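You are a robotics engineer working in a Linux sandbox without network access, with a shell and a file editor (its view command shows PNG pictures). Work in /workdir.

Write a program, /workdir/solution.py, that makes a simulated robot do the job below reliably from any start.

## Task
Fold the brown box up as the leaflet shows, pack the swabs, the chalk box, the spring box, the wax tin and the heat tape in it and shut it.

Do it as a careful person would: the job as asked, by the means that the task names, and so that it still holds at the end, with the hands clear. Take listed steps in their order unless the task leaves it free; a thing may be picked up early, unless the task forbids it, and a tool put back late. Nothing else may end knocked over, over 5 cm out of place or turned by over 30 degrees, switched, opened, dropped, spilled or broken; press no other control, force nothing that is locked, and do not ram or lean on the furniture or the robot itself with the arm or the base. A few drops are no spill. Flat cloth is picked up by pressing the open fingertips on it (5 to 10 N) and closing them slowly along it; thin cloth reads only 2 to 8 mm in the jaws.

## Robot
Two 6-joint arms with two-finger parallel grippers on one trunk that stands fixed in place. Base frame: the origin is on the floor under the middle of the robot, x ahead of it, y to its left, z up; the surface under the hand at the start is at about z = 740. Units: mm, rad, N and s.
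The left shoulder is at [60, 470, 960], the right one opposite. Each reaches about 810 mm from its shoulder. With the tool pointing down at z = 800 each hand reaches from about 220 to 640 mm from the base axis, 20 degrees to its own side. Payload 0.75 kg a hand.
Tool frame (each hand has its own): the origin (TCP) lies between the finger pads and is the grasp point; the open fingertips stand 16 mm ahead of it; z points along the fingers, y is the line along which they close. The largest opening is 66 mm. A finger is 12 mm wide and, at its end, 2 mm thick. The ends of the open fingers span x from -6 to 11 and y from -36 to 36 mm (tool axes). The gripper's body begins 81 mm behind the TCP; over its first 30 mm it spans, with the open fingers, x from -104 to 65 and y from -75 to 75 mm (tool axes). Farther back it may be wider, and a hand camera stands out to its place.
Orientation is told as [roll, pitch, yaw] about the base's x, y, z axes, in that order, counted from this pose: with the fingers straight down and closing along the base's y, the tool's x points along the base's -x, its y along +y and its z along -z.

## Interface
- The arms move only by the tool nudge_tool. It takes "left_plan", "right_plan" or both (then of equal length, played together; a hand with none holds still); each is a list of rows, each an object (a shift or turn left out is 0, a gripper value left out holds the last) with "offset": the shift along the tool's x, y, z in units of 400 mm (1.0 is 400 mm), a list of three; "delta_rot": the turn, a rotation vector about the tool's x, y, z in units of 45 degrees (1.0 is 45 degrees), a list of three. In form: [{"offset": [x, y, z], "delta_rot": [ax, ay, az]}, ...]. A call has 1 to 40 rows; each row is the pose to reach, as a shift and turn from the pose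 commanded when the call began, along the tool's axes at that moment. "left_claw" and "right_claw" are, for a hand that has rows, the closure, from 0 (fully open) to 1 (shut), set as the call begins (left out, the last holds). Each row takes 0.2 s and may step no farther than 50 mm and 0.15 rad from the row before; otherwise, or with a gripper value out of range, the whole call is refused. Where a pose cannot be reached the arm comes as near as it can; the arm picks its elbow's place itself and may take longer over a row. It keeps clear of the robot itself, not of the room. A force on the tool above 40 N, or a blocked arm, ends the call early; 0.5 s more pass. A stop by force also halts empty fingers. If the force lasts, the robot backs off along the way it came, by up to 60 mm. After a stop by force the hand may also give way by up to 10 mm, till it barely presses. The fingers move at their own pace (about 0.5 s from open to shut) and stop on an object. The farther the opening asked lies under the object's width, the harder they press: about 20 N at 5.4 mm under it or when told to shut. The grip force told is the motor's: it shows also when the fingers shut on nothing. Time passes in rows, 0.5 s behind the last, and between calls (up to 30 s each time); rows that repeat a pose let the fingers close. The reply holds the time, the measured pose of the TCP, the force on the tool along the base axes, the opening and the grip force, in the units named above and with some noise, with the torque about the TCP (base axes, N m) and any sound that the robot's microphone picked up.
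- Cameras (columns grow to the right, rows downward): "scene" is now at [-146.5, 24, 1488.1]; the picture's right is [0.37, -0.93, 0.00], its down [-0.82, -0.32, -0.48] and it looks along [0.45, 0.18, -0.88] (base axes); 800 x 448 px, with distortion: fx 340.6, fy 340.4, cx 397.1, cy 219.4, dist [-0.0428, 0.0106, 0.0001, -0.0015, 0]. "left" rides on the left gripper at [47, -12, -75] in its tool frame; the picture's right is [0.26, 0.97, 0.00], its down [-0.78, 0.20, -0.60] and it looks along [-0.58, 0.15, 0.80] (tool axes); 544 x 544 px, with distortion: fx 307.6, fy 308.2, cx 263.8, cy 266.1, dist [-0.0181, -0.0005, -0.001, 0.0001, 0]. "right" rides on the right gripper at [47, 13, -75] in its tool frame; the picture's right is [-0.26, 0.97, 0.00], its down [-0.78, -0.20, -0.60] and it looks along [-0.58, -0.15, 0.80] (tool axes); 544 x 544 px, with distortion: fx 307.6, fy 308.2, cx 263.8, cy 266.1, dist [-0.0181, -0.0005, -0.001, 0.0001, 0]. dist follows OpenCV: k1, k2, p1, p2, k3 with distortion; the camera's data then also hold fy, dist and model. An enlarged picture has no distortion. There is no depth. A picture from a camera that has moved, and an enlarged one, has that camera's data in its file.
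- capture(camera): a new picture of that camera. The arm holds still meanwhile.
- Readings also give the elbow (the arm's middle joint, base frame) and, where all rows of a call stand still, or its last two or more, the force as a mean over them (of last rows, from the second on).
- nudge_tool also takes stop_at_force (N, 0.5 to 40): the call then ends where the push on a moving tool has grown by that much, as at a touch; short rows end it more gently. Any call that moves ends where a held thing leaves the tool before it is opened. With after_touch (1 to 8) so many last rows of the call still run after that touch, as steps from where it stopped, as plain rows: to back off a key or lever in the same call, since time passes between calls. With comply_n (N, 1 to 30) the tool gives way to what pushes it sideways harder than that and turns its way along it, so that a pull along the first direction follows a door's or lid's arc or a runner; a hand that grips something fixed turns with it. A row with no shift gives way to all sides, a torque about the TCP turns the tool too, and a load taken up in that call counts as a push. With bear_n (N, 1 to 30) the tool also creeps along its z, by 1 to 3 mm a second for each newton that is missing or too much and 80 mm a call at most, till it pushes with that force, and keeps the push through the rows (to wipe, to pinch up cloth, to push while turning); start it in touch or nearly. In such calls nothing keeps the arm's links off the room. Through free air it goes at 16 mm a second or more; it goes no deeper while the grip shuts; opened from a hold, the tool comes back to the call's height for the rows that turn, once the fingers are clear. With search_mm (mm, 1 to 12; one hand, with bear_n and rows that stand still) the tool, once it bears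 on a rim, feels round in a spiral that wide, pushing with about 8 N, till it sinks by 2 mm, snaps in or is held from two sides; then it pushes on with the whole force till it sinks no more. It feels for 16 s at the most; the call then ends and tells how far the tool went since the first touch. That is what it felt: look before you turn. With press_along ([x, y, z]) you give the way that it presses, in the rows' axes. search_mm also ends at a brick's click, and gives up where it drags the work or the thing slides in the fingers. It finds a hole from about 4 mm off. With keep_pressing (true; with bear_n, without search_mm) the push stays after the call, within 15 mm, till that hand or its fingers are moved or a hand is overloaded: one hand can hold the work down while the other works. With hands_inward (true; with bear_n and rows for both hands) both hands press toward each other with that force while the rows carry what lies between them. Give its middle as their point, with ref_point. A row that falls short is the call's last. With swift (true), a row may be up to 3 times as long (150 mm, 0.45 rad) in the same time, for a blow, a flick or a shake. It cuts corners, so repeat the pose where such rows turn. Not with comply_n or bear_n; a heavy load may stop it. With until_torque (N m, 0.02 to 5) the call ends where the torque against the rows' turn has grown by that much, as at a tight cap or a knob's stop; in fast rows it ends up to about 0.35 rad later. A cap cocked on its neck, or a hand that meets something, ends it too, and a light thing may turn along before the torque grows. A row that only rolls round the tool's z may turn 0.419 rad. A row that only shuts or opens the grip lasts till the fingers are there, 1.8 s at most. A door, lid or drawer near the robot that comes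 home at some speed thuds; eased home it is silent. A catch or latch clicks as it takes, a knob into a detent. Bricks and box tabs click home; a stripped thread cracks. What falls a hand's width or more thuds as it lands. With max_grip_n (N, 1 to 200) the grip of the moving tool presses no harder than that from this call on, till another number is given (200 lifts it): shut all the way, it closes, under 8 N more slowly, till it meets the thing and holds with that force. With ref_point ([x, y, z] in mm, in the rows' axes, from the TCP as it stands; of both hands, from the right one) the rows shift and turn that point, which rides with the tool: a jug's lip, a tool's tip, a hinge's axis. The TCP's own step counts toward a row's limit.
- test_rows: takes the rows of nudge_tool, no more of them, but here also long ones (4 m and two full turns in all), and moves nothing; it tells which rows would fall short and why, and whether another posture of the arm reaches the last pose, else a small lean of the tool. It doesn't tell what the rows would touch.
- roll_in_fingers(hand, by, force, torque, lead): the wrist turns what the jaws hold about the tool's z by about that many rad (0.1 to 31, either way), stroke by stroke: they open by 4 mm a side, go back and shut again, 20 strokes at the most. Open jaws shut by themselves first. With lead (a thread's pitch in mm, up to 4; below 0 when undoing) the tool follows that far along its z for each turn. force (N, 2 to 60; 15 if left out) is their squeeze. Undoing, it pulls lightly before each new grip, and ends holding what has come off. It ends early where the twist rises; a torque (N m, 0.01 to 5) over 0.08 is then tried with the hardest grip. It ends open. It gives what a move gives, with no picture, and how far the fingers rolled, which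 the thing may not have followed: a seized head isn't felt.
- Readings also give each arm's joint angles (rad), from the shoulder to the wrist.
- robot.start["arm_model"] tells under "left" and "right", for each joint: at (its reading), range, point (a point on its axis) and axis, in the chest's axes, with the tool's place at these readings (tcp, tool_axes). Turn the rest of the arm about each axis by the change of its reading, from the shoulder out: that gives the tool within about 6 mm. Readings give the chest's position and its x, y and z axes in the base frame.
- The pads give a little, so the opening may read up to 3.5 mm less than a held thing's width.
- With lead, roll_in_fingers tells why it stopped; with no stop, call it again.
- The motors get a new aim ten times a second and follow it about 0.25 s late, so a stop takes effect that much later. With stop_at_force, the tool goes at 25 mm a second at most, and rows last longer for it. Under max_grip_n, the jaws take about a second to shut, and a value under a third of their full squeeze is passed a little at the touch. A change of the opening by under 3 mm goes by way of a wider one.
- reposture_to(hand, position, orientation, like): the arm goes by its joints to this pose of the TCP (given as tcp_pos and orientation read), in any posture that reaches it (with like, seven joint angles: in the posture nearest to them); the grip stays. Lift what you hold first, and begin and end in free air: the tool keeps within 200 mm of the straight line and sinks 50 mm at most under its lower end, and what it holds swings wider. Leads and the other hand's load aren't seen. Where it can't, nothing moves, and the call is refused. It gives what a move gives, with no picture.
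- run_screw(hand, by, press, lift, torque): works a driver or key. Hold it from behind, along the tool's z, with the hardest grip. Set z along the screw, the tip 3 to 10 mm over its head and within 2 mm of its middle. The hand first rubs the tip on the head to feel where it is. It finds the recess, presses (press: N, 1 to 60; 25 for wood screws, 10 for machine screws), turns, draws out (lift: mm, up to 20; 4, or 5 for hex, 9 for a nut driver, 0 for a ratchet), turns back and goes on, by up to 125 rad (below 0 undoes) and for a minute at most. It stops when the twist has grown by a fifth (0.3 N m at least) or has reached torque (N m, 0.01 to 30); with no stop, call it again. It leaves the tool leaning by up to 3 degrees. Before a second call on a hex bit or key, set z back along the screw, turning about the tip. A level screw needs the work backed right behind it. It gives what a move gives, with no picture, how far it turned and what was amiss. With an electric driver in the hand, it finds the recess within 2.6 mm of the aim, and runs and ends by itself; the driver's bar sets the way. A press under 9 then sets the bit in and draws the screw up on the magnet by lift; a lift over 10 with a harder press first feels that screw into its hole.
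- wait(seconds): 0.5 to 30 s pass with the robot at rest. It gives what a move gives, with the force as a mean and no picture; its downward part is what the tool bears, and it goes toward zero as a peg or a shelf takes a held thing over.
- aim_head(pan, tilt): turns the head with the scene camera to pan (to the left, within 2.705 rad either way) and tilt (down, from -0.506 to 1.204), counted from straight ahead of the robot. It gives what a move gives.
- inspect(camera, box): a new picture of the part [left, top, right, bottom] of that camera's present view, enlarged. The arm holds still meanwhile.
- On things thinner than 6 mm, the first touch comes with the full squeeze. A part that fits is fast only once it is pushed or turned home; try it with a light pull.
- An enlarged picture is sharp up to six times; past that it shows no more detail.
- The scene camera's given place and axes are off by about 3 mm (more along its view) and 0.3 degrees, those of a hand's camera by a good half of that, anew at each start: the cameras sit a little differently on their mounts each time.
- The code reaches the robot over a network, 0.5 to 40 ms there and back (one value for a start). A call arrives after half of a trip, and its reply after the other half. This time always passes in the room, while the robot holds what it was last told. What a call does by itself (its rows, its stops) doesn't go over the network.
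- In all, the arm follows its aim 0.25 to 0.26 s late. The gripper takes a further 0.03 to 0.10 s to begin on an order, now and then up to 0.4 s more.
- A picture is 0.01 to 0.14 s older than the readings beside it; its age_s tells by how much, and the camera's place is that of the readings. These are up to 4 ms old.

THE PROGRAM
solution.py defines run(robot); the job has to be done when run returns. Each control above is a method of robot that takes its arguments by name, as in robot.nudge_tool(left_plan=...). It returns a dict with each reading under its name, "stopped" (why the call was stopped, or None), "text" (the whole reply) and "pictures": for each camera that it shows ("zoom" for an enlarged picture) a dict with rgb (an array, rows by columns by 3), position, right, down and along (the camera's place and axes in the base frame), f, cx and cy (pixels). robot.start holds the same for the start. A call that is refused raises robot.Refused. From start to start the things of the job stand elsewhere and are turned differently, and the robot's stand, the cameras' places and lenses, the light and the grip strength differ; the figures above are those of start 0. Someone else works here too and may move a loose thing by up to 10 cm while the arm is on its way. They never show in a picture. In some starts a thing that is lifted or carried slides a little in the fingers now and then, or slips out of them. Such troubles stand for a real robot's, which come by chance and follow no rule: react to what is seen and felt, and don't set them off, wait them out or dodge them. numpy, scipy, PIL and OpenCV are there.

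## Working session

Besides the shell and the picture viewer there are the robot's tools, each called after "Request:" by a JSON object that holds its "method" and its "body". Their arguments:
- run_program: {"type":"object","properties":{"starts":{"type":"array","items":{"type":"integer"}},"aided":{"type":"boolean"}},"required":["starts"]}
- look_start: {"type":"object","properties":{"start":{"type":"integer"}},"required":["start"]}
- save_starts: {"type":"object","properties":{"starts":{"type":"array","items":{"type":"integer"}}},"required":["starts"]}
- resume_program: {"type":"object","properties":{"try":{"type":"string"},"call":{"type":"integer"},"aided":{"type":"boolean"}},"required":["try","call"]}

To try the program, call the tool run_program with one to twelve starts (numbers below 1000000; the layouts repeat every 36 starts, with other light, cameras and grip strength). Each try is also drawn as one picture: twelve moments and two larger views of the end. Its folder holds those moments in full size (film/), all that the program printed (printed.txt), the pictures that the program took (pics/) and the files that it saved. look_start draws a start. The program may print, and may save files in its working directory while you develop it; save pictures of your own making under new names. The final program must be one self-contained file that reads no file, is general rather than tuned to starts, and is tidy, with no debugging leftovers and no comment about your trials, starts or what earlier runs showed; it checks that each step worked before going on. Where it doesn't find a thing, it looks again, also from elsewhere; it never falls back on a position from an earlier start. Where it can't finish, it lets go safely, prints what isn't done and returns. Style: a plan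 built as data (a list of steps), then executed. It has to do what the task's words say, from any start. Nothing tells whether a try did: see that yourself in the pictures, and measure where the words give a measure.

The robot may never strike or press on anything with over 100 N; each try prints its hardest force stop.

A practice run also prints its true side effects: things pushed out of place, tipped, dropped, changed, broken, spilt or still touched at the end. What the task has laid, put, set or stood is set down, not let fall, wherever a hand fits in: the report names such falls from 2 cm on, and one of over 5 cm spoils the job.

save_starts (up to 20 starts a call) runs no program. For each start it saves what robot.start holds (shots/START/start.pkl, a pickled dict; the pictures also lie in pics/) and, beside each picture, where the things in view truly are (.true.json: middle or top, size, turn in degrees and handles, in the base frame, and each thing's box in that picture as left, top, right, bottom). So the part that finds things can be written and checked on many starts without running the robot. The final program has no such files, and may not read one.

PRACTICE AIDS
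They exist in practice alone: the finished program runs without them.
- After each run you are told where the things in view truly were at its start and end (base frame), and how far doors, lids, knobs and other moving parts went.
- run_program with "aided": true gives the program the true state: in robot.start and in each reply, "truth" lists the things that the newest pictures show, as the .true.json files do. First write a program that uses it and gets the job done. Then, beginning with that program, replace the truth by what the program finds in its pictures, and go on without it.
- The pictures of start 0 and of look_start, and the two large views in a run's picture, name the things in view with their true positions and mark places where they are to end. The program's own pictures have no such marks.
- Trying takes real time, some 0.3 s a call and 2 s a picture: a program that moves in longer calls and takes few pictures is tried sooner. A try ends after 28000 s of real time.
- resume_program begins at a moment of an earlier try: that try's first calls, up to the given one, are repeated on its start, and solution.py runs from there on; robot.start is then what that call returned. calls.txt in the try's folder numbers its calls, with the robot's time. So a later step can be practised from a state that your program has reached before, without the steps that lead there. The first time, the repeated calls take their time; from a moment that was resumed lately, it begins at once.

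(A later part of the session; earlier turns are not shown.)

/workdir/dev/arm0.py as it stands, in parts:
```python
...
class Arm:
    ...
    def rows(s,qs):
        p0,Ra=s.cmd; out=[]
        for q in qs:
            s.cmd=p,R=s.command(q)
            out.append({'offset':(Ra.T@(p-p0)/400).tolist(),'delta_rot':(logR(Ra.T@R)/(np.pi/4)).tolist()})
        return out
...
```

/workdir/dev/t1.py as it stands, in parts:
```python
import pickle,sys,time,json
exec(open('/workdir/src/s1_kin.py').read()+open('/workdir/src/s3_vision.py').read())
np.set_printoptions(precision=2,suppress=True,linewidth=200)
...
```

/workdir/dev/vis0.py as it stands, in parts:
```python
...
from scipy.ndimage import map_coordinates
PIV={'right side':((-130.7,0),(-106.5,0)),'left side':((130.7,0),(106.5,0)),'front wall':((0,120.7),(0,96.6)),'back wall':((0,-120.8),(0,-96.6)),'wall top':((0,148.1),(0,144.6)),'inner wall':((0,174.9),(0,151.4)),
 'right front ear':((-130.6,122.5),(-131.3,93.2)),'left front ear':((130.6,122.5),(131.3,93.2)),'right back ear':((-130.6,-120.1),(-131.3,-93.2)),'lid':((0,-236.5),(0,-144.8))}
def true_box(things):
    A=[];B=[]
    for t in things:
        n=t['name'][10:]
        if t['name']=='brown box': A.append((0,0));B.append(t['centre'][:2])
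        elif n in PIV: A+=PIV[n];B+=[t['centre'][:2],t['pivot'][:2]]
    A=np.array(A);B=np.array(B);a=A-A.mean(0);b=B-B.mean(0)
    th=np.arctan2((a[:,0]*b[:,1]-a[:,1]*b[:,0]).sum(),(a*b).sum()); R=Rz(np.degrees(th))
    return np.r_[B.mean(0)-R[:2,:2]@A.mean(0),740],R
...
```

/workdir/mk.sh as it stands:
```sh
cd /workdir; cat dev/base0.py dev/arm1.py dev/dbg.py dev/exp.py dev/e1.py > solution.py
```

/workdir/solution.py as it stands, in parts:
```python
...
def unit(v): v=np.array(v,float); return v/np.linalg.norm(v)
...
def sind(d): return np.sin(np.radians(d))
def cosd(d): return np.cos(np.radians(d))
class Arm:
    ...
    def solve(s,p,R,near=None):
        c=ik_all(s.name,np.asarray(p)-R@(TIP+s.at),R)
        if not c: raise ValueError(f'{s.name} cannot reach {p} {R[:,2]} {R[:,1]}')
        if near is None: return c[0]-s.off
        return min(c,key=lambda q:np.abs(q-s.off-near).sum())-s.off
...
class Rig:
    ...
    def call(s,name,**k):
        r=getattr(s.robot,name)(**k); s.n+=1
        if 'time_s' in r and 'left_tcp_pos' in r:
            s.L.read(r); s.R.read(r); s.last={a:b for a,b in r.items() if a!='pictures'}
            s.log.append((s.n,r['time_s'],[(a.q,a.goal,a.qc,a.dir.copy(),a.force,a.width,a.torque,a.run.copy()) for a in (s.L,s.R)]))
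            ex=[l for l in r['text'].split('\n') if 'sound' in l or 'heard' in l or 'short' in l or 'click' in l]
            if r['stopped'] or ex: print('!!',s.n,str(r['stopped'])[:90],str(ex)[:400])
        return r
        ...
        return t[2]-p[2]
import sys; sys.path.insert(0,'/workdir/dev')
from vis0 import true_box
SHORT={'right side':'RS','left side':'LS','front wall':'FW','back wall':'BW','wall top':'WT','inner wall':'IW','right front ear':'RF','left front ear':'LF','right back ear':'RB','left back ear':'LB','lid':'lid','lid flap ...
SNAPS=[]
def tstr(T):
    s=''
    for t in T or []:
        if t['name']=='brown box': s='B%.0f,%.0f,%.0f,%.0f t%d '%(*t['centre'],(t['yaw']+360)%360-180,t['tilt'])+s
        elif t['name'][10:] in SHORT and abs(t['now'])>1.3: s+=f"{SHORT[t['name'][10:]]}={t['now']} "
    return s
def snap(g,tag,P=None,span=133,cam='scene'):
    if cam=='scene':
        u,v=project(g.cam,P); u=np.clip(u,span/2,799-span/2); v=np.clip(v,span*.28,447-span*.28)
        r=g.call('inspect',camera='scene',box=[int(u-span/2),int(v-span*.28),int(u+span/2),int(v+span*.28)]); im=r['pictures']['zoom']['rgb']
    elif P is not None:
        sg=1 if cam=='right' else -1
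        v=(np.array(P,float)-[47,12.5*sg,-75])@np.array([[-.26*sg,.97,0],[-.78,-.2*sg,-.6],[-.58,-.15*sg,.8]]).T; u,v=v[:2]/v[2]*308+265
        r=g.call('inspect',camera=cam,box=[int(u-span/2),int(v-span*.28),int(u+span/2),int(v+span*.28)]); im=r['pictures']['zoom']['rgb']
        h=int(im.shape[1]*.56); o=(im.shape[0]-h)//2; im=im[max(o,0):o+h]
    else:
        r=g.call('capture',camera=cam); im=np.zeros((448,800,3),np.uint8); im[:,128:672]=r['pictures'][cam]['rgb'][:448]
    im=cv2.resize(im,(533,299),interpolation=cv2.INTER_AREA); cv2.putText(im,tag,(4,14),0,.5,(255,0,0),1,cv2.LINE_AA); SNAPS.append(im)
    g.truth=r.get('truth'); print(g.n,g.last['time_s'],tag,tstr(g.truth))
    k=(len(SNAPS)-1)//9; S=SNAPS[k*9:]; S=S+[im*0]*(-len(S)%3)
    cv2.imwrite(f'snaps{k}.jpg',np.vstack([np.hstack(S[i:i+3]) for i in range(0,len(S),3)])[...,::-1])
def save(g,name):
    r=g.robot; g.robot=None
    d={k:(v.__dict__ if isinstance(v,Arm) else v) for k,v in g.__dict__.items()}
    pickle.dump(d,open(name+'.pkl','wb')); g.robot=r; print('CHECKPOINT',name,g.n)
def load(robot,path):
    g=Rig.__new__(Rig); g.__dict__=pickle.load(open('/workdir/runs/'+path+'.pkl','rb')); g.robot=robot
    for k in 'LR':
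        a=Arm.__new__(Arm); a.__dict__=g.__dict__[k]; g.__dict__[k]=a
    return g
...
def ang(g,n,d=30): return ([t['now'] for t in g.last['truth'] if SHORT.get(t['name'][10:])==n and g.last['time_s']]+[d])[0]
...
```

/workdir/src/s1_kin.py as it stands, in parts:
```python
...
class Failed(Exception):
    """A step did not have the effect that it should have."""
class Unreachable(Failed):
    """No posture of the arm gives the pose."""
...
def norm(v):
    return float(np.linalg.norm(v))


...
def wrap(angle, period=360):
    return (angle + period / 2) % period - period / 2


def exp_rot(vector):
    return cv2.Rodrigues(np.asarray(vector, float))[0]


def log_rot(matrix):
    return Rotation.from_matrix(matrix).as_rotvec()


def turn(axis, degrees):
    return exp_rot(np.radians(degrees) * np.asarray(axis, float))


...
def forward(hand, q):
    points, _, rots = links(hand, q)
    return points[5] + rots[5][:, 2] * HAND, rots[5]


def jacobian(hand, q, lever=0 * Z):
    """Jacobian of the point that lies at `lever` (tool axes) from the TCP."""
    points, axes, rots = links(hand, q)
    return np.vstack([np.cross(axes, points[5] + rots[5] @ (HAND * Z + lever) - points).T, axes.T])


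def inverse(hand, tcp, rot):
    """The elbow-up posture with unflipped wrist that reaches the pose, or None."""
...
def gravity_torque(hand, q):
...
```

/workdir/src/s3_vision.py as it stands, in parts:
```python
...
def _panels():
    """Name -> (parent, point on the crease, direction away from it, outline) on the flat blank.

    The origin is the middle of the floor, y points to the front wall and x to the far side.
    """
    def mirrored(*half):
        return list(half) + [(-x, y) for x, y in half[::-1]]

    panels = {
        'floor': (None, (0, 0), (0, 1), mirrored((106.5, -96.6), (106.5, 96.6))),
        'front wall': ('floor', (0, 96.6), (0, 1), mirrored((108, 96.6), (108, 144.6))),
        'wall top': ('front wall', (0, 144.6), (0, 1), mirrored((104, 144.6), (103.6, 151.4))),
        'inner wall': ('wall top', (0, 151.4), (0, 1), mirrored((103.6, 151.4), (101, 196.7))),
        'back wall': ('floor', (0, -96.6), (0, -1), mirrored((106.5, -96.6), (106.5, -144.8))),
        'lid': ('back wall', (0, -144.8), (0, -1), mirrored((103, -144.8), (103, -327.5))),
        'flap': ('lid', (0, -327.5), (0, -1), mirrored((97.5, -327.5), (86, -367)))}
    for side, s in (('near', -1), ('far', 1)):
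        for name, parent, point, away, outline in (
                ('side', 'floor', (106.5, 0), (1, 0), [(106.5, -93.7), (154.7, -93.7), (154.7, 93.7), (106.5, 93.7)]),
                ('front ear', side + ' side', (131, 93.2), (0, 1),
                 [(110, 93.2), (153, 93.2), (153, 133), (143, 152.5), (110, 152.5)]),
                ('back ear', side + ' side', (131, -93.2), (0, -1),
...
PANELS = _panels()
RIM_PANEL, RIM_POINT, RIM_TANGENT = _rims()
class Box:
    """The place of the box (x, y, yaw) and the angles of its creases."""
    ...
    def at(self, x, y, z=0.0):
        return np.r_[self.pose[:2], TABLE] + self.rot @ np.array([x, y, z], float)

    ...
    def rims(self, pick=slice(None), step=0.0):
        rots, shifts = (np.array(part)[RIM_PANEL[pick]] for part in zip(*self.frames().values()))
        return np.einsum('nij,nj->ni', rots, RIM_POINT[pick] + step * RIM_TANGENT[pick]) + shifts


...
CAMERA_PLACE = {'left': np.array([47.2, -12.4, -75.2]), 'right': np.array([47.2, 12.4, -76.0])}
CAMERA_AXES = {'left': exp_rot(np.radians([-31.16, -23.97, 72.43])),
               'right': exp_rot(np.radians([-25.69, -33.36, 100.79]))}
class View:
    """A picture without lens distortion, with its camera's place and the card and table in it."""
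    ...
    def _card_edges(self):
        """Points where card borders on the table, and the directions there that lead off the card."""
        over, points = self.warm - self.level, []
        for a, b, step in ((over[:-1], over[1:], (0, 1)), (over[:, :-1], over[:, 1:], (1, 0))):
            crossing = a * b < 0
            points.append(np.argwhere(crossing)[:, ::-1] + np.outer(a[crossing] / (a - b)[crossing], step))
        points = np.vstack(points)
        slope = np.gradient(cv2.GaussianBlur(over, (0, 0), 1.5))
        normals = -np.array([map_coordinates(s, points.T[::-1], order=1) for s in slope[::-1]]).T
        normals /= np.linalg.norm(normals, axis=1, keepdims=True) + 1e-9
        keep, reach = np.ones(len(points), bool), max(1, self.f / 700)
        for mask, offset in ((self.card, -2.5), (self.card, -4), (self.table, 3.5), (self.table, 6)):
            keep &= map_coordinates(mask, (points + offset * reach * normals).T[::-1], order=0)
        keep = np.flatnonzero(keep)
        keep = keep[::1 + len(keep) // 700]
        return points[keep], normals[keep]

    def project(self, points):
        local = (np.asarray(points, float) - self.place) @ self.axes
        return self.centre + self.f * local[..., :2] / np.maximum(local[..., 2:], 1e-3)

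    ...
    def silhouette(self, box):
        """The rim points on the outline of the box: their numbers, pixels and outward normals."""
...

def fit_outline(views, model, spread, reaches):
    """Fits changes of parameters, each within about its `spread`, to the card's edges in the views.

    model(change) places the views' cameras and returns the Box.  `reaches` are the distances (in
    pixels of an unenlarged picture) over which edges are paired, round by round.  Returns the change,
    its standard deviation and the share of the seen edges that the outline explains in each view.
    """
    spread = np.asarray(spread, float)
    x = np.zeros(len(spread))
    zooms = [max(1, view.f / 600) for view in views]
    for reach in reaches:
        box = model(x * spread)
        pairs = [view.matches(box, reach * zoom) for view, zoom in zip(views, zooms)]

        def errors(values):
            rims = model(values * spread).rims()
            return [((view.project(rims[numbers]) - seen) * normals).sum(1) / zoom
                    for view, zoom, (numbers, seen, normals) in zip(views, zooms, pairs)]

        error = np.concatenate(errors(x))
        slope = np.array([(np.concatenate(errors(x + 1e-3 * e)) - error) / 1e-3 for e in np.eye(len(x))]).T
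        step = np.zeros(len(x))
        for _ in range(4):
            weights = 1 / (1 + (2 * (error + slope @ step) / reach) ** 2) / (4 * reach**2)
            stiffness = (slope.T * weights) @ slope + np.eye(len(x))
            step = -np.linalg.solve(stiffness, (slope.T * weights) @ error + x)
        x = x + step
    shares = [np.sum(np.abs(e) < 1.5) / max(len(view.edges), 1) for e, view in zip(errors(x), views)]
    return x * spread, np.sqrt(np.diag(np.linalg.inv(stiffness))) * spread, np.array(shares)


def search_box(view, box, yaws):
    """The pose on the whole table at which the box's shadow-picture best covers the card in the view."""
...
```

View /tmp/a.jpg

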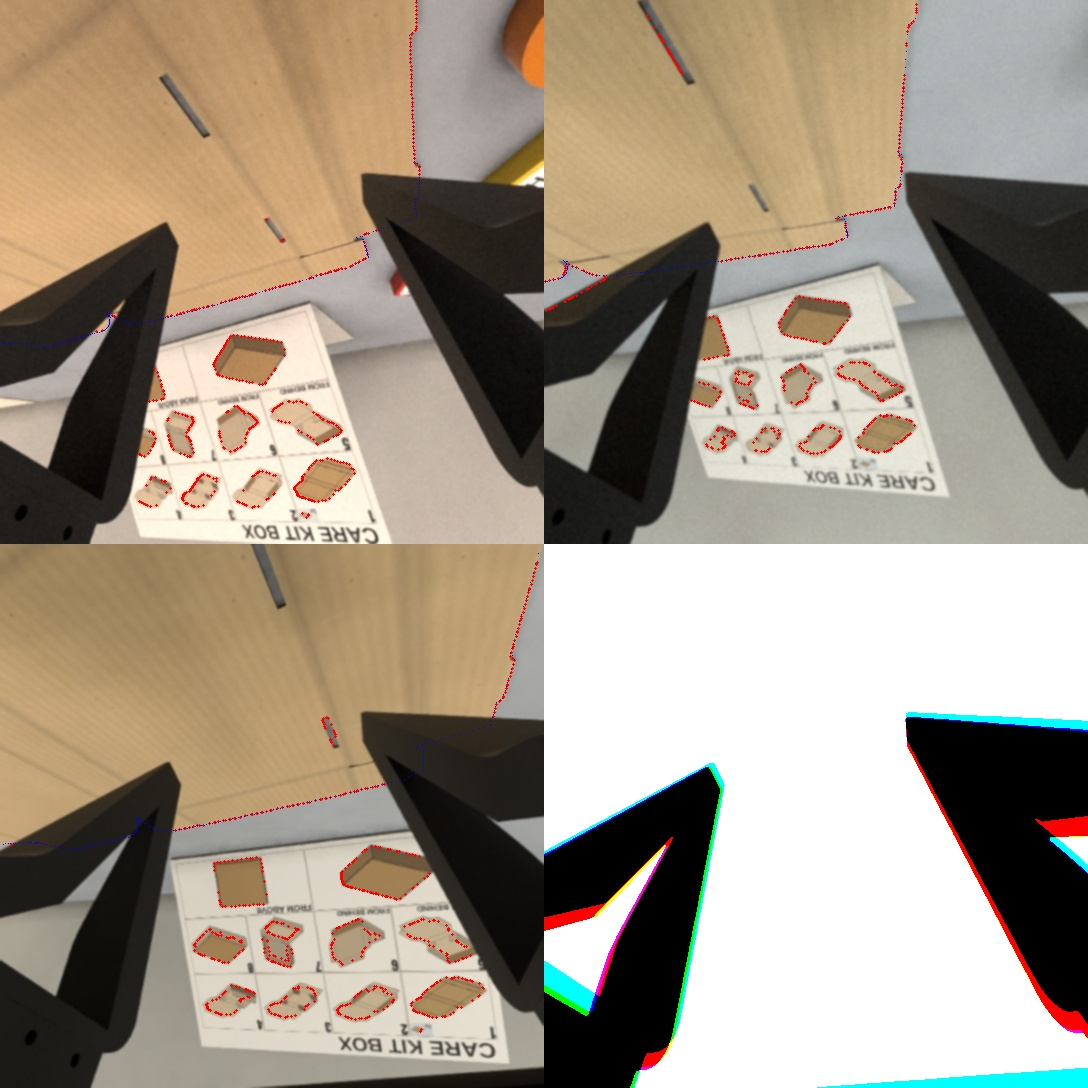

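```bash
cd /workdir/src; cat > s2_arm.py <<'E'
# ---------------------------------------------------------------- moving

FINGERTIPS = np.array([2.5, 0, 15.3])                    # middle of the fingers' ends, tool axes
OPEN = 66.0
GIVE = np.radians([0.9, 0.22, 0.25, 0.5, 0.6, 1.1])      # how far a joint yields to 1 N m from outside
SAG = np.radians([0, 0.175, 0.14, 0.6, 0.7, 0.5])        # ... and to 1 N m of the arm's weight
LAG = np.radians([0.1, 0.25, 0.22, 0.2, 0.26, 0.25])     # how far friction leaves it behind
LAG_BY_LOAD = np.radians([0, 0.09, 0.1, 0, 0, 0])
ROW_TIME = 0.2


def eased(postures, times):
    """Resamples a joint path to rows that speed up and slow down gently."""
    count = int(np.ceil(times[-1] / ROW_TIME + 2.6))
    k = np.arange(count)
    speed = np.minimum(1, np.minimum((k + 1) / 2, ((count - k) / 4.2) ** 1.5))
    when = np.cumsum(speed) / speed.sum() * times[-1]
    return list(np.array([np.interp(when, times, joint) for joint in np.transpose(postures)]).T)


class Arm:
    """One soft arm.  Poses are those of the working point, which lies at `point` from the fingertips."""

    def __init__(self, rig, name, reply):
        self.rig, self.name = rig, name
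        self.offsets, self.tips = np.zeros(6), FINGERTIPS
        self.camera = CAMERA_PLACE[name], CAMERA_AXES[name]
        self.point, self.push = np.zeros(3), np.zeros(3)
        self.heading, self.run, self.bias, self.trim = np.zeros(6), np.zeros(6), np.zeros((2, 6)), np.zeros(6)
        self.read(reply)
        self.lose_aim()

    def read(self, reply):
        q = np.array(reply[self.name + '_joint angles'])[[0, 1, 3, 4, 5, 6]]
        self.told = (np.array(reply[self.name + '_tcp_pos']),
                     Rotation.from_euler('xyz', reply[self.name + '_orientation']).as_matrix() @ FINGERS_DOWN)
        # The angles are rounded more coarsely than the pose, so the pose refines them.
        tcp, rot = forward(self.name, q)
        weights = np.r_[8, 8, 8, 1500, 1500, 1500]
        gap = np.r_[self.told[0] - tcp, log_rot(self.told[1] @ rot.T)] * weights
        slope = jacobian(self.name, q) * weights[:, None]
        self.q = q + np.linalg.solve(slope.T @ slope + 1500**2 * np.eye(6), slope.T @ gap)
        self.force, self.width = np.array(reply[self.name + '_force']), reply[self.name + '_width']

    def lose_aim(self):
        """After a stop the robot aims at about the measured pose, but not exactly."""
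        self.sent, self.goal, self.order = self.told, self.q, self.q
        self.heading, self.push, self.trim, self.lost = np.zeros(6), np.zeros(3), np.zeros(6), True

    def regain_aim(self):
        """Makes the robot's aim known again; only in free air."""
        tcp, rot = self.sent = forward(self.name, self.order)
        angles = Rotation.from_matrix(rot @ FINGERS_DOWN).as_euler('xyz')
        self.rig.call('reposture_to', hand=self.name, position=tcp.tolist(), orientation=angles.tolist(),
                      like=np.insert(self.order, 2, 0).tolist())
        self.lost = False

    def work_with(self, y=0.0, z=0.0):
        self.point = np.array([0, y, z], float)

    def pose_at(self, q):
        tcp, rot = forward(self.name, q + self.offsets)
        return tcp + rot @ (self.tips + self.point), rot

    @property
    def pose(self):
        return self.pose_at(self.q)

    @property
    def aim(self):
        return self.pose_at(self.goal)

    def camera_at(self, q):
        tcp, rot = forward(self.name, q + self.offsets)
        return tcp + rot @ self.camera[0], rot @ self.camera[1]

    def posture(self, place, rot):
        q = inverse(self.name, place - rot @ (self.tips + self.point), rot)
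        if q is None or np.any(q - self.offsets < JOINT_LOW) or np.any(q - self.offsets > JOINT_HIGH):
            return None
        return q - self.offsets

    def _posture_near(self, place, rot, last):
        """The next posture along a path; damped, so that the forearm does not spin at a straight wrist."""
        weights, q = np.r_[1, 1, 1, 60, 60, 60], last
        for _ in range(3):
            now, axes = self.pose_at(q)
            slope = jacobian(self.name, q + self.offsets, self.tips + self.point) * weights[:, None]
            damping = np.diag([0.3, 0.3, 0.3, 0.1 + 150 * np.exp(-(q[4] / 0.3) ** 2), 0.1, 0.1])
            gap = np.r_[place - now, log_rot(rot @ axes.T)] * weights
            q = q + np.linalg.solve(slope.T @ slope + damping, slope.T @ gap - damping @ (q - last))
        if norm(gap[:3]) > 1 or np.any(q < JOINT_LOW) or np.any(q > JOINT_HIGH):
            raise Unreachable(f'the {self.name} hand cannot reach {np.round(place)}')
        return q

    def _order_for(self, q, push):
        """The angles to ask for, so that the arm comes to rest at q and pushes with `push`."""
        step, self.goal = q - self.goal, q
        self.run = np.where(step * self.run < 0, step, self.run + step)
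        self.heading = np.clip(self.heading + step / np.radians(0.06), -1, 1)
        if max(norm(push), norm(self.push)) > 14:
            self.heading = np.zeros(6)
        weight, share = gravity_torque(self.name, q), (1 + self.heading) / 2
        load = jacobian(self.name, q, self.tips + self.point)[:3].T @ push / 1000
        return (q - SAG * weight + self.heading * (LAG + LAG_BY_LOAD * np.abs(weight)) + GIVE * load
                + share * self.bias[1] + (1 - share) * self.bias[0] + self.trim)

    def _play(self, path, width=None, push=None, grip=None):
        push, poses = self.push if push is None else np.asarray(push, float), []
        for row, q in enumerate(path, 1):
            before = self.order
            self.order = self._order_for(q, self.push + (push - self.push) * min(1, row / min(3, len(path))))
            (a, rot_a), (b, rot_b) = forward(self.name, before), forward(self.name, self.order)
            parts = int(1 + max(norm(b - a) / 47, norm(log_rot(rot_a.T @ rot_b)) / 0.143))
            poses += [forward(self.name, before + (self.order - before) * k / parts) for k in range(1, parts + 1)]
        options = {} if grip is None else {'max_grip_n': grip}
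        if width is not None:
            options[self.name + '_claw'] = float(np.clip(1 - width / OPEN, 0, 1))
        while poses:
            (start, axes), rows = self.sent, []
            while poses and len(rows) < 40 and norm(log_rot(axes.T @ poses[0][1])) < 2.9:
                tcp, rot = self.sent = poses.pop(0)
                rows.append({'offset': (axes.T @ (tcp - start) / 400).tolist(),
                             'delta_rot': (log_rot(axes.T @ rot) / (np.pi / 4)).tolist()})
            self.rig.call('nudge_tool', **{self.name + '_plan': rows}, **options)
            options = {}
        self.push = push

    def _learn(self):
        """Learns from a move through free air how far each joint lags in each direction."""
        error = self.goal - self.q + self.trim
        for joint in np.flatnonzero((np.abs(self.run) > 0.03) & (np.abs(error) < 0.015) & (not self.lost)):
            self.bias[int(self.run[joint] > 0), joint] += 0.3 * error[joint]

    def move(self, *poses, speed=60, spin=30, **options):
        """Goes straight through the poses.  Options: width of the jaws, their grip, and the push to keep."""
        postures, times = [self.goal], [0]
        start, axes = self.aim
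        for place, rot in poses:
            shift, twist = place - start, log_rot(axes.T @ rot)
            parts = int(1 + max(norm(shift) / 8, np.degrees(norm(twist)) / 2.5))
            for k in range(1, parts + 1):
                postures.append(self._posture_near(start + shift * k / parts, axes @ exp_rot(twist * k / parts),
                                                   postures[-1]))
                times.append(times[-1] + max(norm(shift) / parts / speed, np.degrees(norm(twist)) / parts / spin,
                                             np.abs(postures[-1] - postures[-2]).max() / 0.8, 1e-4))
            start, axes = place, rot
        self._play(eased(postures, times), **options)

    def stay(self, **options):
        """Changes the jaws or the push without moving."""
        self._play([self.goal] * 2, **options)

    def swing(self, q, **options):
        """Goes to a posture by the joints, through free air."""
        if self.lost:
            self.regain_aim()
        way = [forward(self.name, self.goal + (q - self.goal) * t) for t in np.linspace(0, 1, 11)]
        time = 10 * max(max(norm(b[0] - a[0]) / 220, norm(log_rot(a[1].T @ b[1])) / 0.68) for a, b in zip(way, way[1:]))
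        self.trim = np.zeros(6)
        self._play(eased([self.goal, q], [0, max(time, np.abs(q - self.goal).max() / 0.8, 1e-3)]), push=0 * Z, **options)
        self._learn()

    def travel(self, place, rot, **options):
        q = self.posture(place, rot)
        if q is None:
            raise Unreachable(f'the {self.name} hand cannot reach {np.round(place)}')
        self.swing(q, **options)

    def approach(self, *poses, **options):
        """Like move, through free air, and then makes up for what the arm has stayed short or gone too far."""
        self.move(*poses, **options)
        self._learn()
        for _ in range(2):
            if norm(self.pose[0] - self.aim[0]) < 1.5:
                break
            error = np.clip(self.goal - self.q, -0.015, 0.015)
            back = (error * self.heading <= 0) & (np.abs(error) > 0.002)
            self.heading = np.where(back, np.sign(error), self.heading)
            self.trim = self.trim + np.where(back, 0, 0.7 * error)
            self.stay()

    def press(self, place, rot, force):
        """Sets the working point down at the place and pushes down on it."""
        self.approach((place + 4 * Z, rot), speed=45)
        self.move((place - Z, rot), speed=15, push=-force * Z)
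        self.goal = self._posture_near(self.pose[0], rot, self.goal)
        if self.force[2] < force - 3:
            self.stay(push=self.push - Z * min(8, force - self.force[2]))

    def shift(self, by, **options):
        place, rot = self.aim
        self.move((place + by, rot), **options)


class Rig:
    """The robot: two arms and the cameras."""

    def __init__(self, robot):
        self.robot, self.sounds = robot, ''
        self.left, self.right = self.arms = [Arm(self, name, robot.start) for name in ('left', 'right')]
        self.head_error = np.zeros(6)

    def call(self, control, **arguments):
        try:
            reply = getattr(self.robot, control)(**arguments)
        except self.robot.Refused as refusal:
            raise Failed(f'{control} was refused: {refusal}') from None
        if 'left_tcp_pos' in reply:
            for arm in self.arms:
                arm.read(reply)
            if reply['stopped'] or 'out of reach' in reply['text']:
                for arm in self.arms:
                    arm.lose_aim()
                raise Failed(f"a move ended early: {reply['stopped'] or 'out of reach'}")
        return reply

    def wait(self, seconds):
        self.call('wait', seconds=seconds)

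    def look(self, arm=None, part=None):
        """A View from the arm's camera or else the head's; `part` of the picture is enlarged."""
        camera = arm.name if arm else 'scene'
        if part is None:
            picture = self.call('capture', camera=camera)['pictures'][camera]
        else:
            picture = self.call('inspect', camera=camera, box=[int(v) for v in part])['pictures']['zoom']
        view = View(picture, camera, arm.q if arm else None)
        self.place_camera(view)
        return view

    def place_camera(self, view):
        if view.camera == 'scene':
            view.place = view.given[0] + self.head_error[:3]
            view.axes = exp_rot(np.radians(self.head_error[3:])) @ view.given[1]
        else:
            view.place, view.axes = getattr(self, view.camera).camera_at(view.joints)


E
python3 - <<'E'
s=open('s3_vision.py').read()
s=s.replace("""    pixels of an unenlarged picture) over which edges are paired, round by round.  Returns the change,
    its standard deviation and the share of the seen edges that the outline explains in each view.
""","""    pixels of an unenlarged picture) over which edges are paired, round by round.  Returns the change
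    and its standard deviation.
""")
s=s.replace("""    shares = [np.sum(np.abs(e) < 1.5) / max(len(view.edges), 1) for e, view in zip(errors(x), views)]
    return x * spread, np.sqrt(np.diag(np.linalg.inv(stiffness))) * spread, np.array(shares)
""","""    return x * spread, np.sqrt(np.diag(np.linalg.inv(stiffness))) * spread
""")
s=s.replace("len(keep) // 700","len(keep) // 1200")
s=s.replace("""

def fit_outline(""",'''
    def votes(self, box, panels=tuple(PANELS)):
        """How many points on the outline of these panels the picture bears out, and how many it belies."""
        numbers, pixels, normals = self.silhouette(box)
        own = np.isin(RIM_PANEL[numbers], [list(PANELS).index(name) for name in panels])
        reach = 4 * max(1, self.f / 600) * normals[own]
        inside, outside = (pixels[own] - reach).T[::-1], (pixels[own] + reach).T[::-1]
        card_in, table_in, card_out, table_out = (map_coordinates(mask, where, order=0)
                                                  for where in (inside, outside) for mask in (self.card, self.table))
        return np.array([np.sum(card_in & table_out), np.sum(table_in | card_out & ~self.covered(box, outside))])

    def covered(self, box, where):
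        mask, points = np.zeros(self.card.shape, np.uint8), box.rims()
        ahead = (points - self.place) @ self.axes[:, 2] > 20
        pixels = np.round(self.project(points[ahead])).astype(np.int32)
        for panel in np.unique(RIM_PANEL[ahead]):
            cv2.fillConvexPoly(mask, cv2.convexHull(pixels[RIM_PANEL[ahead] == panel]), 1)
        return map_coordinates(cv2.dilate(mask, np.ones((3, 3))), where, order=0) > 0


def fit_outline(''')
open('s3_vision.py','w').write(s)
E
cat > s4_job.py <<'E'
# ---------------------------------------------------------------- finding the box

PARKED = np.array([0.0, -0.15, 1.75, 0, 1.5, 0])
HEAD = {'pan': -0.15, 'tilt': 0.92}
GAZE = unit([-0.5, -0.1, 0.85])                          # a hand camera's free line of sight, tool axes


def downward(yaw, lean=0.0, toward=0.0):
    """Tool axes with the fingers down, closing across `yaw`, and pointing `lean` degrees to the bearing `toward`."""
    return turn((sind(toward), -cosd(toward), 0), lean) @ turn(Z, yaw) @ FINGERS_DOWN


def bearing(arm, place):
    way = place - SHOULDER[arm.name]
    return np.degrees(np.arctan2(way[1], way[0]))


def fingertip_error(arm, views):
    """How far (tool y and z) the open fingers' ends lie from where the arm's camera should see them."""
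    light = np.percentile([view.rgb.mean(-1) for view in views], 70, axis=0)
    place, axes = arm.camera
    ends, steps = [], np.linspace(-5, 5, 101)
    for side in (-1, 1):
        ys = side * (OPEN / 2 - steps)
        local = (np.array([[FINGERTIPS + (x, y, 0) for x in (-1.5, 0, 1.5)] for y in ys]) - place) @ axes
        pixels = views[0].centre + views[0].f * local[..., :2] / local[..., 2:]
        profile = map_coordinates(light, pixels.T[::-1], order=1).mean(0)
        ends.append(ys[np.argmax(profile > (profile[:10].mean() + profile[-10:].mean()) / 2)])
    middle = FINGERTIPS + Y * np.mean(ends)
    return np.clip(place + (middle - place) * OPEN / (ends[1] - ends[0]) - FINGERTIPS, -5, 5) * (0, 1, 1)


class Job(Rig):
    """The robot and what it knows of the box."""

    def __init__(self, robot):
        super().__init__(robot)
        self.box = self.overview = None

    def park(self, arm):
        arm.work_with()
        if arm.pose[0][2] < TABLE + 110:
            arm.shift(Z * (TABLE + 130 - arm.pose[0][2]), speed=150, push=0 * Z)
        if np.abs(arm.goal - PARKED).max() > 0.05:
            arm.swing(PARKED)

    def close_up(self, points):
        """An enlarged picture of the points from the head."""
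        pixels = self.overview.project(points)
        size = np.array(self.overview.card.shape[::-1])
        return self.look(part=np.r_[np.clip(pixels.min(0) - 14, 0, size - 40), np.clip(pixels.max(0) + 14, 40, size)])

    def view_from(self, arm, target, distance, yaw, lean):
        """Takes the hand's camera to where it sees the target, from farther off if need be."""
        arm.work_with()
        toward = bearing(arm, target)
        for extra, more_lean in ((0, 0), (0, 12), (40, 20), (100, 25), (200, 30), (300, 35)):
            rot = downward(toward + yaw, lean + more_lean, toward)
            place = target - rot @ (GAZE * (distance + extra) + arm.camera[0] - arm.tips)
            place[2] = max(place[2], TABLE + 90)
            body = place - 110 * rot[:, 2]
            clear = (body[0] > 300 or body[2] > 950) and 200 < body[0] < 520
            if clear and arm.posture(place, rot) is not None:
                arm.travel(place, rot, width=OPEN)
                arm.stay()
                return self.look(arm)
        return None


def find_blank(job):
    """Looks over the table with both arms out of the way and finds the flat box."""
    for arm in job.arms:
        job.park(arm)
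    job.call('aim_head', **HEAD)
    job.overview = job.look()
    score, pose = search_box(job.overview, Box((420, -200, 0)), range(-180, 180, 4))
    if score < 0.45:
        raise Failed('the flat box is not in view')
    job.box = Box(pose)
    view = job.close_up(job.box.rims())
    job.box = Box(pose + fit_outline([view], lambda change: Box(pose + change), (10, 10, 3), (8, 5, 3, 2, 1))[0])


def calibrate(job):
    """Measures the errors of the joint readings and cameras, with the flat box as the pattern."""
    box, views = job.box, [job.close_up(job.box.rims())]
    shots = {job.right: [((0, -300), 260, -50, -10), ((40, -200), 220, 10, 35), ((0, -100), 330, 0, 5),
                         ((0, 100), 230, 60, 5), ((0, 120), 240, 130, 15), ((-40, 120), 260, 0, 45)],
             job.left: [((0, 150), 260, 0, 40), ((0, 150), 260, -70, 20), ((0, 150), 300, -140, 0),
                        ((0, 60), 400, -120, 25), ((0, 120), 420, 0, 55)]}
    for arm, own in shots.items():
        views += [job.view_from(arm, box.at(*spot), *how) for spot, *how in own]
        job.park(arm)
    views = [view for view in views if view]

    def model(change):
        job.head_error = change[3:9]
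        for hand, own in zip(job.arms, change[9:].reshape(2, 4, 3)):
            hand.offsets = np.radians(own[:2].ravel())
            hand.camera = CAMERA_PLACE[hand.name] + own[2], exp_rot(np.radians(own[3])) @ CAMERA_AXES[hand.name]
        for each in views:
            job.place_camera(each)
        return Box(box.pose + change[:3])

    spread = [10, 10, 2] + [3] * 3 + [0.3] * 3 + ([2, 1, 1, 4, 3, 3] + [1.5, 1.5, 2] + [0.15] * 3) * 2
    job.box = model(fit_outline(views, model, spread, (20, 20, 14, 10, 7, 5, 3, 2, 1.5, 1, 1))[0])
    for arm in job.arms:
        own = [view for view in views if view.camera == arm.name]
        good, bad = sum(view.votes(job.box) for view in own)
        if len(own) < 3 or good < 6 * bad:
            raise Failed(f'the pictures from the {arm.name} hand do not fit the flat box')
        arm.tips = FINGERTIPS + fingertip_error(arm, own)


E
cat > ../dev/hooks.py <<'E'
# ---- DEV
import sys,pickle,os,re; sys.path.insert(0,'/workdir/dev')
from vis0 import true_box
np.set_printoptions(precision=1,suppress=True,linewidth=200)
SHORT={'right side':'nS','left side':'fS','front wall':'FW','back wall':'BW','wall top':'WT','inner wall':'IW','right front ear':'nF','left front ear':'fF','right back ear':'nB','left back ear':'fB','lid':'lid','lid flap':'flap','right lid wing':'nW','left lid wing':'fW'}
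class D: n=0; t=0; truth=[]; ang={}; snaps=[]; log=[]; views=[]; box=None; verbose=False; things={}; steps=0
def tstr():
    if D.box is None: return ''
    return 'B%.0f,%.0f,%.0f,%.0f t%d '%(*D.box['centre'],wrap(D.box['yaw']+180),D.box['tilt'])+' '.join('%s=%.0f'%kv for kv in D.ang.items() if abs(kv[1])>1.5)
def st(tag,a): print(D.n,'%.0f'%D.t,tag,a.name[0],'e',a.pose[0]-a.aim[0],'z%.1f'%(a.pose[0][2]-740),'w',a.width,'F',np.round(a.force).astype(int),tstr())
class Spy:
    def __init__(s,robot): s.r=robot; s.start=robot.start; s.Refused=robot.Refused; s.note(robot.start)
    def note(s,r):
        D.t=r.get('time_s',D.t)
        if r.get('truth'):
            D.truth=r['truth']; D.ang={}
            for t in r['truth']:
                D.things[t['name']]=t
                if t['name']=='brown box': D.box=t
            for k,v in SHORT.items():
                for t in r['truth']:
                    if t['name'][10:]==k: D.ang[v]=t['now']
    def __getattr__(s,name):
        def f(**k):
            r=getattr(s.r,name)(**k); D.n+=1; s.note(r); D.last=r
            ex=[l for l in r.get('text','').split('\n') if re.search('sound|heard|short|click',l)]
            if r.get('stopped') or ex: print('!!',D.n,str(r.get('stopped'))[:90],str(ex)[:200])
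            return r
        return f
_play0=Arm._play
def _play1(a,*p,**k):
    try: _play0(a,*p,**k)
    finally:
        D.log.append((D.n,a.name,a.q,a.goal,a.order,a.heading,a.force,a.width,a.run,a.push))
        if D.verbose:
            f=sys._getframe(1)
            while f.f_code.co_name in('move','stay','swing','travel','approach','press','shift'): g=f; f=f.f_back
            st(f'{f.f_code.co_name}+{f.f_lineno-f.f_code.co_firstlineno}',a)
Arm._play=_play1
_look0=Rig.look
def _look1(*p,**k): v=_look0(*p,**k); D.views.append(v); return v
Rig.look=_look1
def tile(im,tag):
    s=min(533/im.shape[1],299/im.shape[0]); im=cv2.resize(im,None,fx=s,fy=s,interpolation=cv2.INTER_AREA)[:299,:533]; o=np.zeros((299,533,3),np.uint8); o[:im.shape[0],:im.shape[1]]=im
    cv2.putText(o,tag,(4,14),0,.5,(255,0,0),1,cv2.LINE_AA); D.snaps.append(o)
    k=(len(D.snaps)-1)//9; S=D.snaps[k*9:]; S=S+[o*0]*(-len(S)%3)
    cv2.imwrite(f'snaps{k}.jpg',np.vstack([np.hstack(S[i:i+3]) for i in range(0,len(S),3)])[...,::-1])
def snap(job,tag,P=None,span=133,cam='scene'):
    if cam=='scene':
        u,v=job.overview.project(P); u=np.clip(u,span/2,799-span/2); v=np.clip(v,span*.28,447-span*.28)
        im=job.call('inspect',camera='scene',box=[int(u-span/2),int(v-span*.28),int(u+span/2),int(v+span*.28)])['pictures']['zoom']['rgb']
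    else: im=job.call('capture',camera=cam)['pictures'][cam]['rgb'][40:400]
    tile(im,tag); print(D.n,'snap',tag,tstr())
def draw(v,box):
    im=np.clip(v.rgb,0,255).astype(np.uint8)
    for P,c in((v.edges,(255,0,0)),(v.silhouette(box)[1],(0,0,255))):
        for p in P: cv2.circle(im,tuple(np.round(p).astype(int).tolist()),1,c,-1)
    return im
class _P(pickle.Pickler):
    def persistent_id(s,o):
        if isinstance(o,Spy): return 'spy'
        if isinstance(o,type) and globals().get(o.__name__) is o and o.__module__==Arm.__module__: return o.__name__
def save(job,name):
    _P(open(name+'.pkl','wb')).dump((job,D.n,D.log,D.steps)); print('CHECKPOINT',name,D.n,'%.0f'%D.t,tstr())
def load(robot,path):
    spy=Spy(robot) if robot else None
    class U(pickle.Unpickler):
        def persistent_load(s,k): return spy if k=='spy' else globals()[k]
    job,D.n,D.log,D.steps=U(open('/workdir/runs/'+path+'.pkl','rb')).load(); return job
E
cat > ../dev/e1.py <<'E'
def run(robot):
    job=Job(Spy(robot)); p,R=true_box(robot.start['truth']); B=np.r_[p[:2],np.degrees(np.arctan2(R[1,0],R[0,0]))]
    find_blank(job); print('scene',job.box.pose-B)
    try: calibrate(job)
    except Failed as e: print(e)
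    np.set_printoptions(precision=2); print('cal',job.box.pose-B,job.head_error)
    for a in job.arms: print(np.degrees(a.offsets),a.camera[0]-CAMERA_PLACE[a.name],a.tips-FINGERTIPS,np.degrees(a.bias).ravel())
    for v in D.views[2:]: tile(draw(v,job.box),str(v.votes(job.box)))
    save(job,'cal')
E
cat > ../dev/dry.py <<'E'
"""Kinematic dry run: catches Python errors and unreachable poses. Vision is stubbed."""
import sys,os,json,pickle,numpy as np,io,contextlib
os.makedirs('/tmp/dry',exist_ok=True); os.chdir('/tmp/dry')
G={'__name__':'sol'}; exec(compile(open('/workdir/solution.py').read(),'/workdir/solution.py','exec'),G); G['DRY']=True
st=int(sys.argv[1]); S=pickle.load(open(f'/workdir/shots/{st}/start.pkl','rb')); S['truth']=json.load(open(f'/workdir/shots/{st}/pics/000_scene.true.json'))['things']
HULL=np.array([(x,y,z) for x in(-33,0,33) for y in(-75,-25,25,75) for z in(-82,-108)]+[(x,y,z) for x in(-104,-70) for y in(-25,25) for z in(-97,-125)]+[(62,y,-80) for y in(-20,20)]+[(x,y,z) for x in(-30,30) for y in(-30,30) for z in(-140,-180,-220)],float)
def call(s,name,**k):
    r=dict(S); r["pictures"]=dict(S["pictures"],zoom=S["pictures"]["scene"]); HH=[]; f=sys._getframe(1); w=[]
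    while f: w.append(f'{f.f_code.co_name}+{f.f_lineno-f.f_code.co_firstlineno}'); f=f.f_back
    G['D'].t+=.8+.2*len(k.get('left_plan',k.get('right_plan',[])))+k.get('seconds',0)
    for a in s.arms:
        a.q=a.goal.copy(); a.force=-a.push
        if a.name+'_claw' in k: a.width=66*(1-k[a.name+'_claw'])
        p,R=G['forward'](a.name,a.q+a.offsets); H=p+HULL@R.T; HH.append(H)
        if H[:,2].min()<744: print('DRY table',w[3:6],a.name,H[:,2].min(),file=sys.stderr)
        if ((H[:,0]<192)&(H[:,2]<845)).any(): print('DRY plate',w[3:6],a.name,file=sys.stderr)
    d=np.linalg.norm(HH[0][:,None]-HH[1],axis=2).min()
    if d<45: print('DRY hands',w[3:6],d,file=sys.stderr)
    return r
G['Rig'].call=call; G['Arm'].regain_aim=lambda a:None
G['fit_outline']=lambda v,m,s,r:(np.zeros(len(s)),np.zeros(len(s)))
G['View'].votes=lambda *a:np.array([300,0]); G['fingertip_error']=lambda *a:0; G['check']=lambda *a:None
b=[t for t in S['truth'] if t['name']=='brown box'][0]
G['search_box']=lambda *a:(1,np.r_[b['centre'][:2],(b['yaw']+360)%360-180])
class Rb: start=S; Refused=RuntimeError
with contextlib.redirect_stdout(sys.stdout if len(sys.argv)>2 else io.StringIO()): G['run'](Rb)
print('dry ok',int(G['D'].t),'s',len(G['D'].views),'views')
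E
cd ..; echo 'cd /workdir; cat src/s*.py dev/hooks.py dev/e1.py > solution.py' > mk.sh; sh mk.sh; for s in 23 6 3 22 31; do python3 dev/dry.py $s; done
```

```text
dry ok 61 s 10 views
dry ok 75 s 12 views
dry ok 70 s 11 views
dry ok 73 s 12 views
dry ok 59 s 9 views
```

```bash
cd /workdir; cat > dev/t2.py <<'E'
import json,pickle
exec(open('/workdir/solution.py').read())
S=pickle.load(open('/workdir/shots/0/start.pkl','rb'))
class Rb: start=S
job=Job(Rb); got=[]
Arm.travel=lambda a,p,R,**k:got.append((p,np.degrees(a.posture(p,R)))); Arm.stay=lambda a:0; Rig.look=lambda *a:1
import re
src=open('/workdir/src/s4_job.py').read(); exec('shots = '+re.search(r'shots = (\{.*?\})\n',src,re.S).group(1))
for s in range(36):
    T=json.load(open(f'/workdir/shots/{s}/pics/000_scene.true.json'))['things']; b=[t for t in T if t['name']=='brown box'][0]; box=Box([*b['centre'][:2],wrap(b['yaw']+180)]); got.clear()
    print(s,[''.join('x' if job.view_from(arm,box.at(*spot),*how) else '.' for spot,*how in own) for arm,own in shots.items()],end=' ')
    if s==23: print(); [print(*g) for g in got]
E
python3 - <<'E'
s=open('/workdir/src/s4_job.py').read()
s=s.replace("""            place[2] = max(place[2], TABLE + 90)
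            body = place - 110 * rot[:, 2]
            clear = (body[0] > 300 or body[2] > 950) and 200 < body[0] < 520
            if clear and arm.posture(place, rot) is not None:
""","""            place[0] = min(place[0], 500, 500 + 110 * rot[0, 2])
            body = place - 110 * rot[:, 2]
            place[2] = max(place[2], TABLE + 90, (place[2] - body[2] + 950) * (body[0] < 300))
            if arm.posture(place, rot) is not None:
""")
open('/workdir/src/s4_job.py','w').write(s)
E
sh mk.sh; python3 dev/t2.py
```

```text
0 ['xxxxxx', 'xxxxx'] 1 ['xxxxxx', 'xx.xx'] 2 ['x.xxxx', 'xx.xx'] 3 ['xxxxxx', 'xxxxx'] 4 ['xxxxxx', 'xxxxx'] 5 ['xxxxxx', 'xx.xx'] 6 ['xxxxxx', 'xx.xx'] 7 ['xxxxxx', 'xx.xx'] 8 ['xxxxxx', 'xx.xx'] 9 ['xxxxxx', 'xx.xx'] 10 ['xxxxxx', 'xx.xx'] 11 ['xxxxxx', 'xxxxx'] 12 ['xxxxxx', 'xx.xx'] 13 ['xxxxxx', 'xx.xx'] 14 ['x.xxxx', 'xx.xx'] 15 ['xxxxxx', 'xx.xx'] 16 ['xxxxxx', 'xxxxx'] 17 ['xxxxxx', 'xx.xx'] 18 ['xxxxxx', 'xx.xx'] 19 ['x.xxxx', 'xx.xx'] 20 ['xxxxxx', 'xx.xx'] 21 ['x.xxxx', 'xx.xx'] 22 ['xxxxxx', 'xx.xx'] 23 ['xxxxxx', 'xx.xx'] 
[ 464.9 -435.2  877.5] [ 3.7 22.8 91.7  1.7 75.4 58.9]
[ 192.  -450.9  903.5] [-172.9  -31.   178.    -0.8   98.1  169.5]
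[ 315.  -345.8  920.3] [ 26.2 -11.7 127.7  -0.5  59.1   4.7]
[ 423.7 -194.1  841.6] [ 37.2  24.7  95.6   0.8  54.7 -67.5]
[ 474.2 -135.5  861. ] [  38.3   29.9   84.2    2.6   51.1 -139.1]
[ 269.  -209.   872.2] [  53.3  -10.5  153.6 -159.1    8.6  162.4]
[364.6  81.  830. ] [ 50.2  20.1 118.4  67.4   4.3 -72.1]
[473.3  18.3 866.8] [ 46.6  42.9  60.5   4.   56.9 -81.4]
[ 496.3  -54.5 1016.4] [  48.3   47.4   29.4    7.3   66.9 -131.9]
[296.4 200.5 886.9] [  40.6   -6.5  153.8  145.7   25.1 -158.2]
24 ['xxxxxx', 'xx.xx'] 25 ['xxxxxx', 'xx.xx'] 26 ['xxxxxx', 'xx.xx'] 27 ['xxxxxx', 'xx.xx'] 28 ['x.xxxx', 'xx.xx'] 29 ['xxxxxx', 'xx.xx'] 30 ['xxxxxx', 'xx.xx'] 31 ['xxxxxx', 'xx.xx'] 32 ['x.xxxx', 'xx.xx'] 33 ['xxxxxx', 'xx.xx'] 34 ['xxxxxx', 'xx.xx'] 35 ['xxxxxx', 'xx.xx'] 
```

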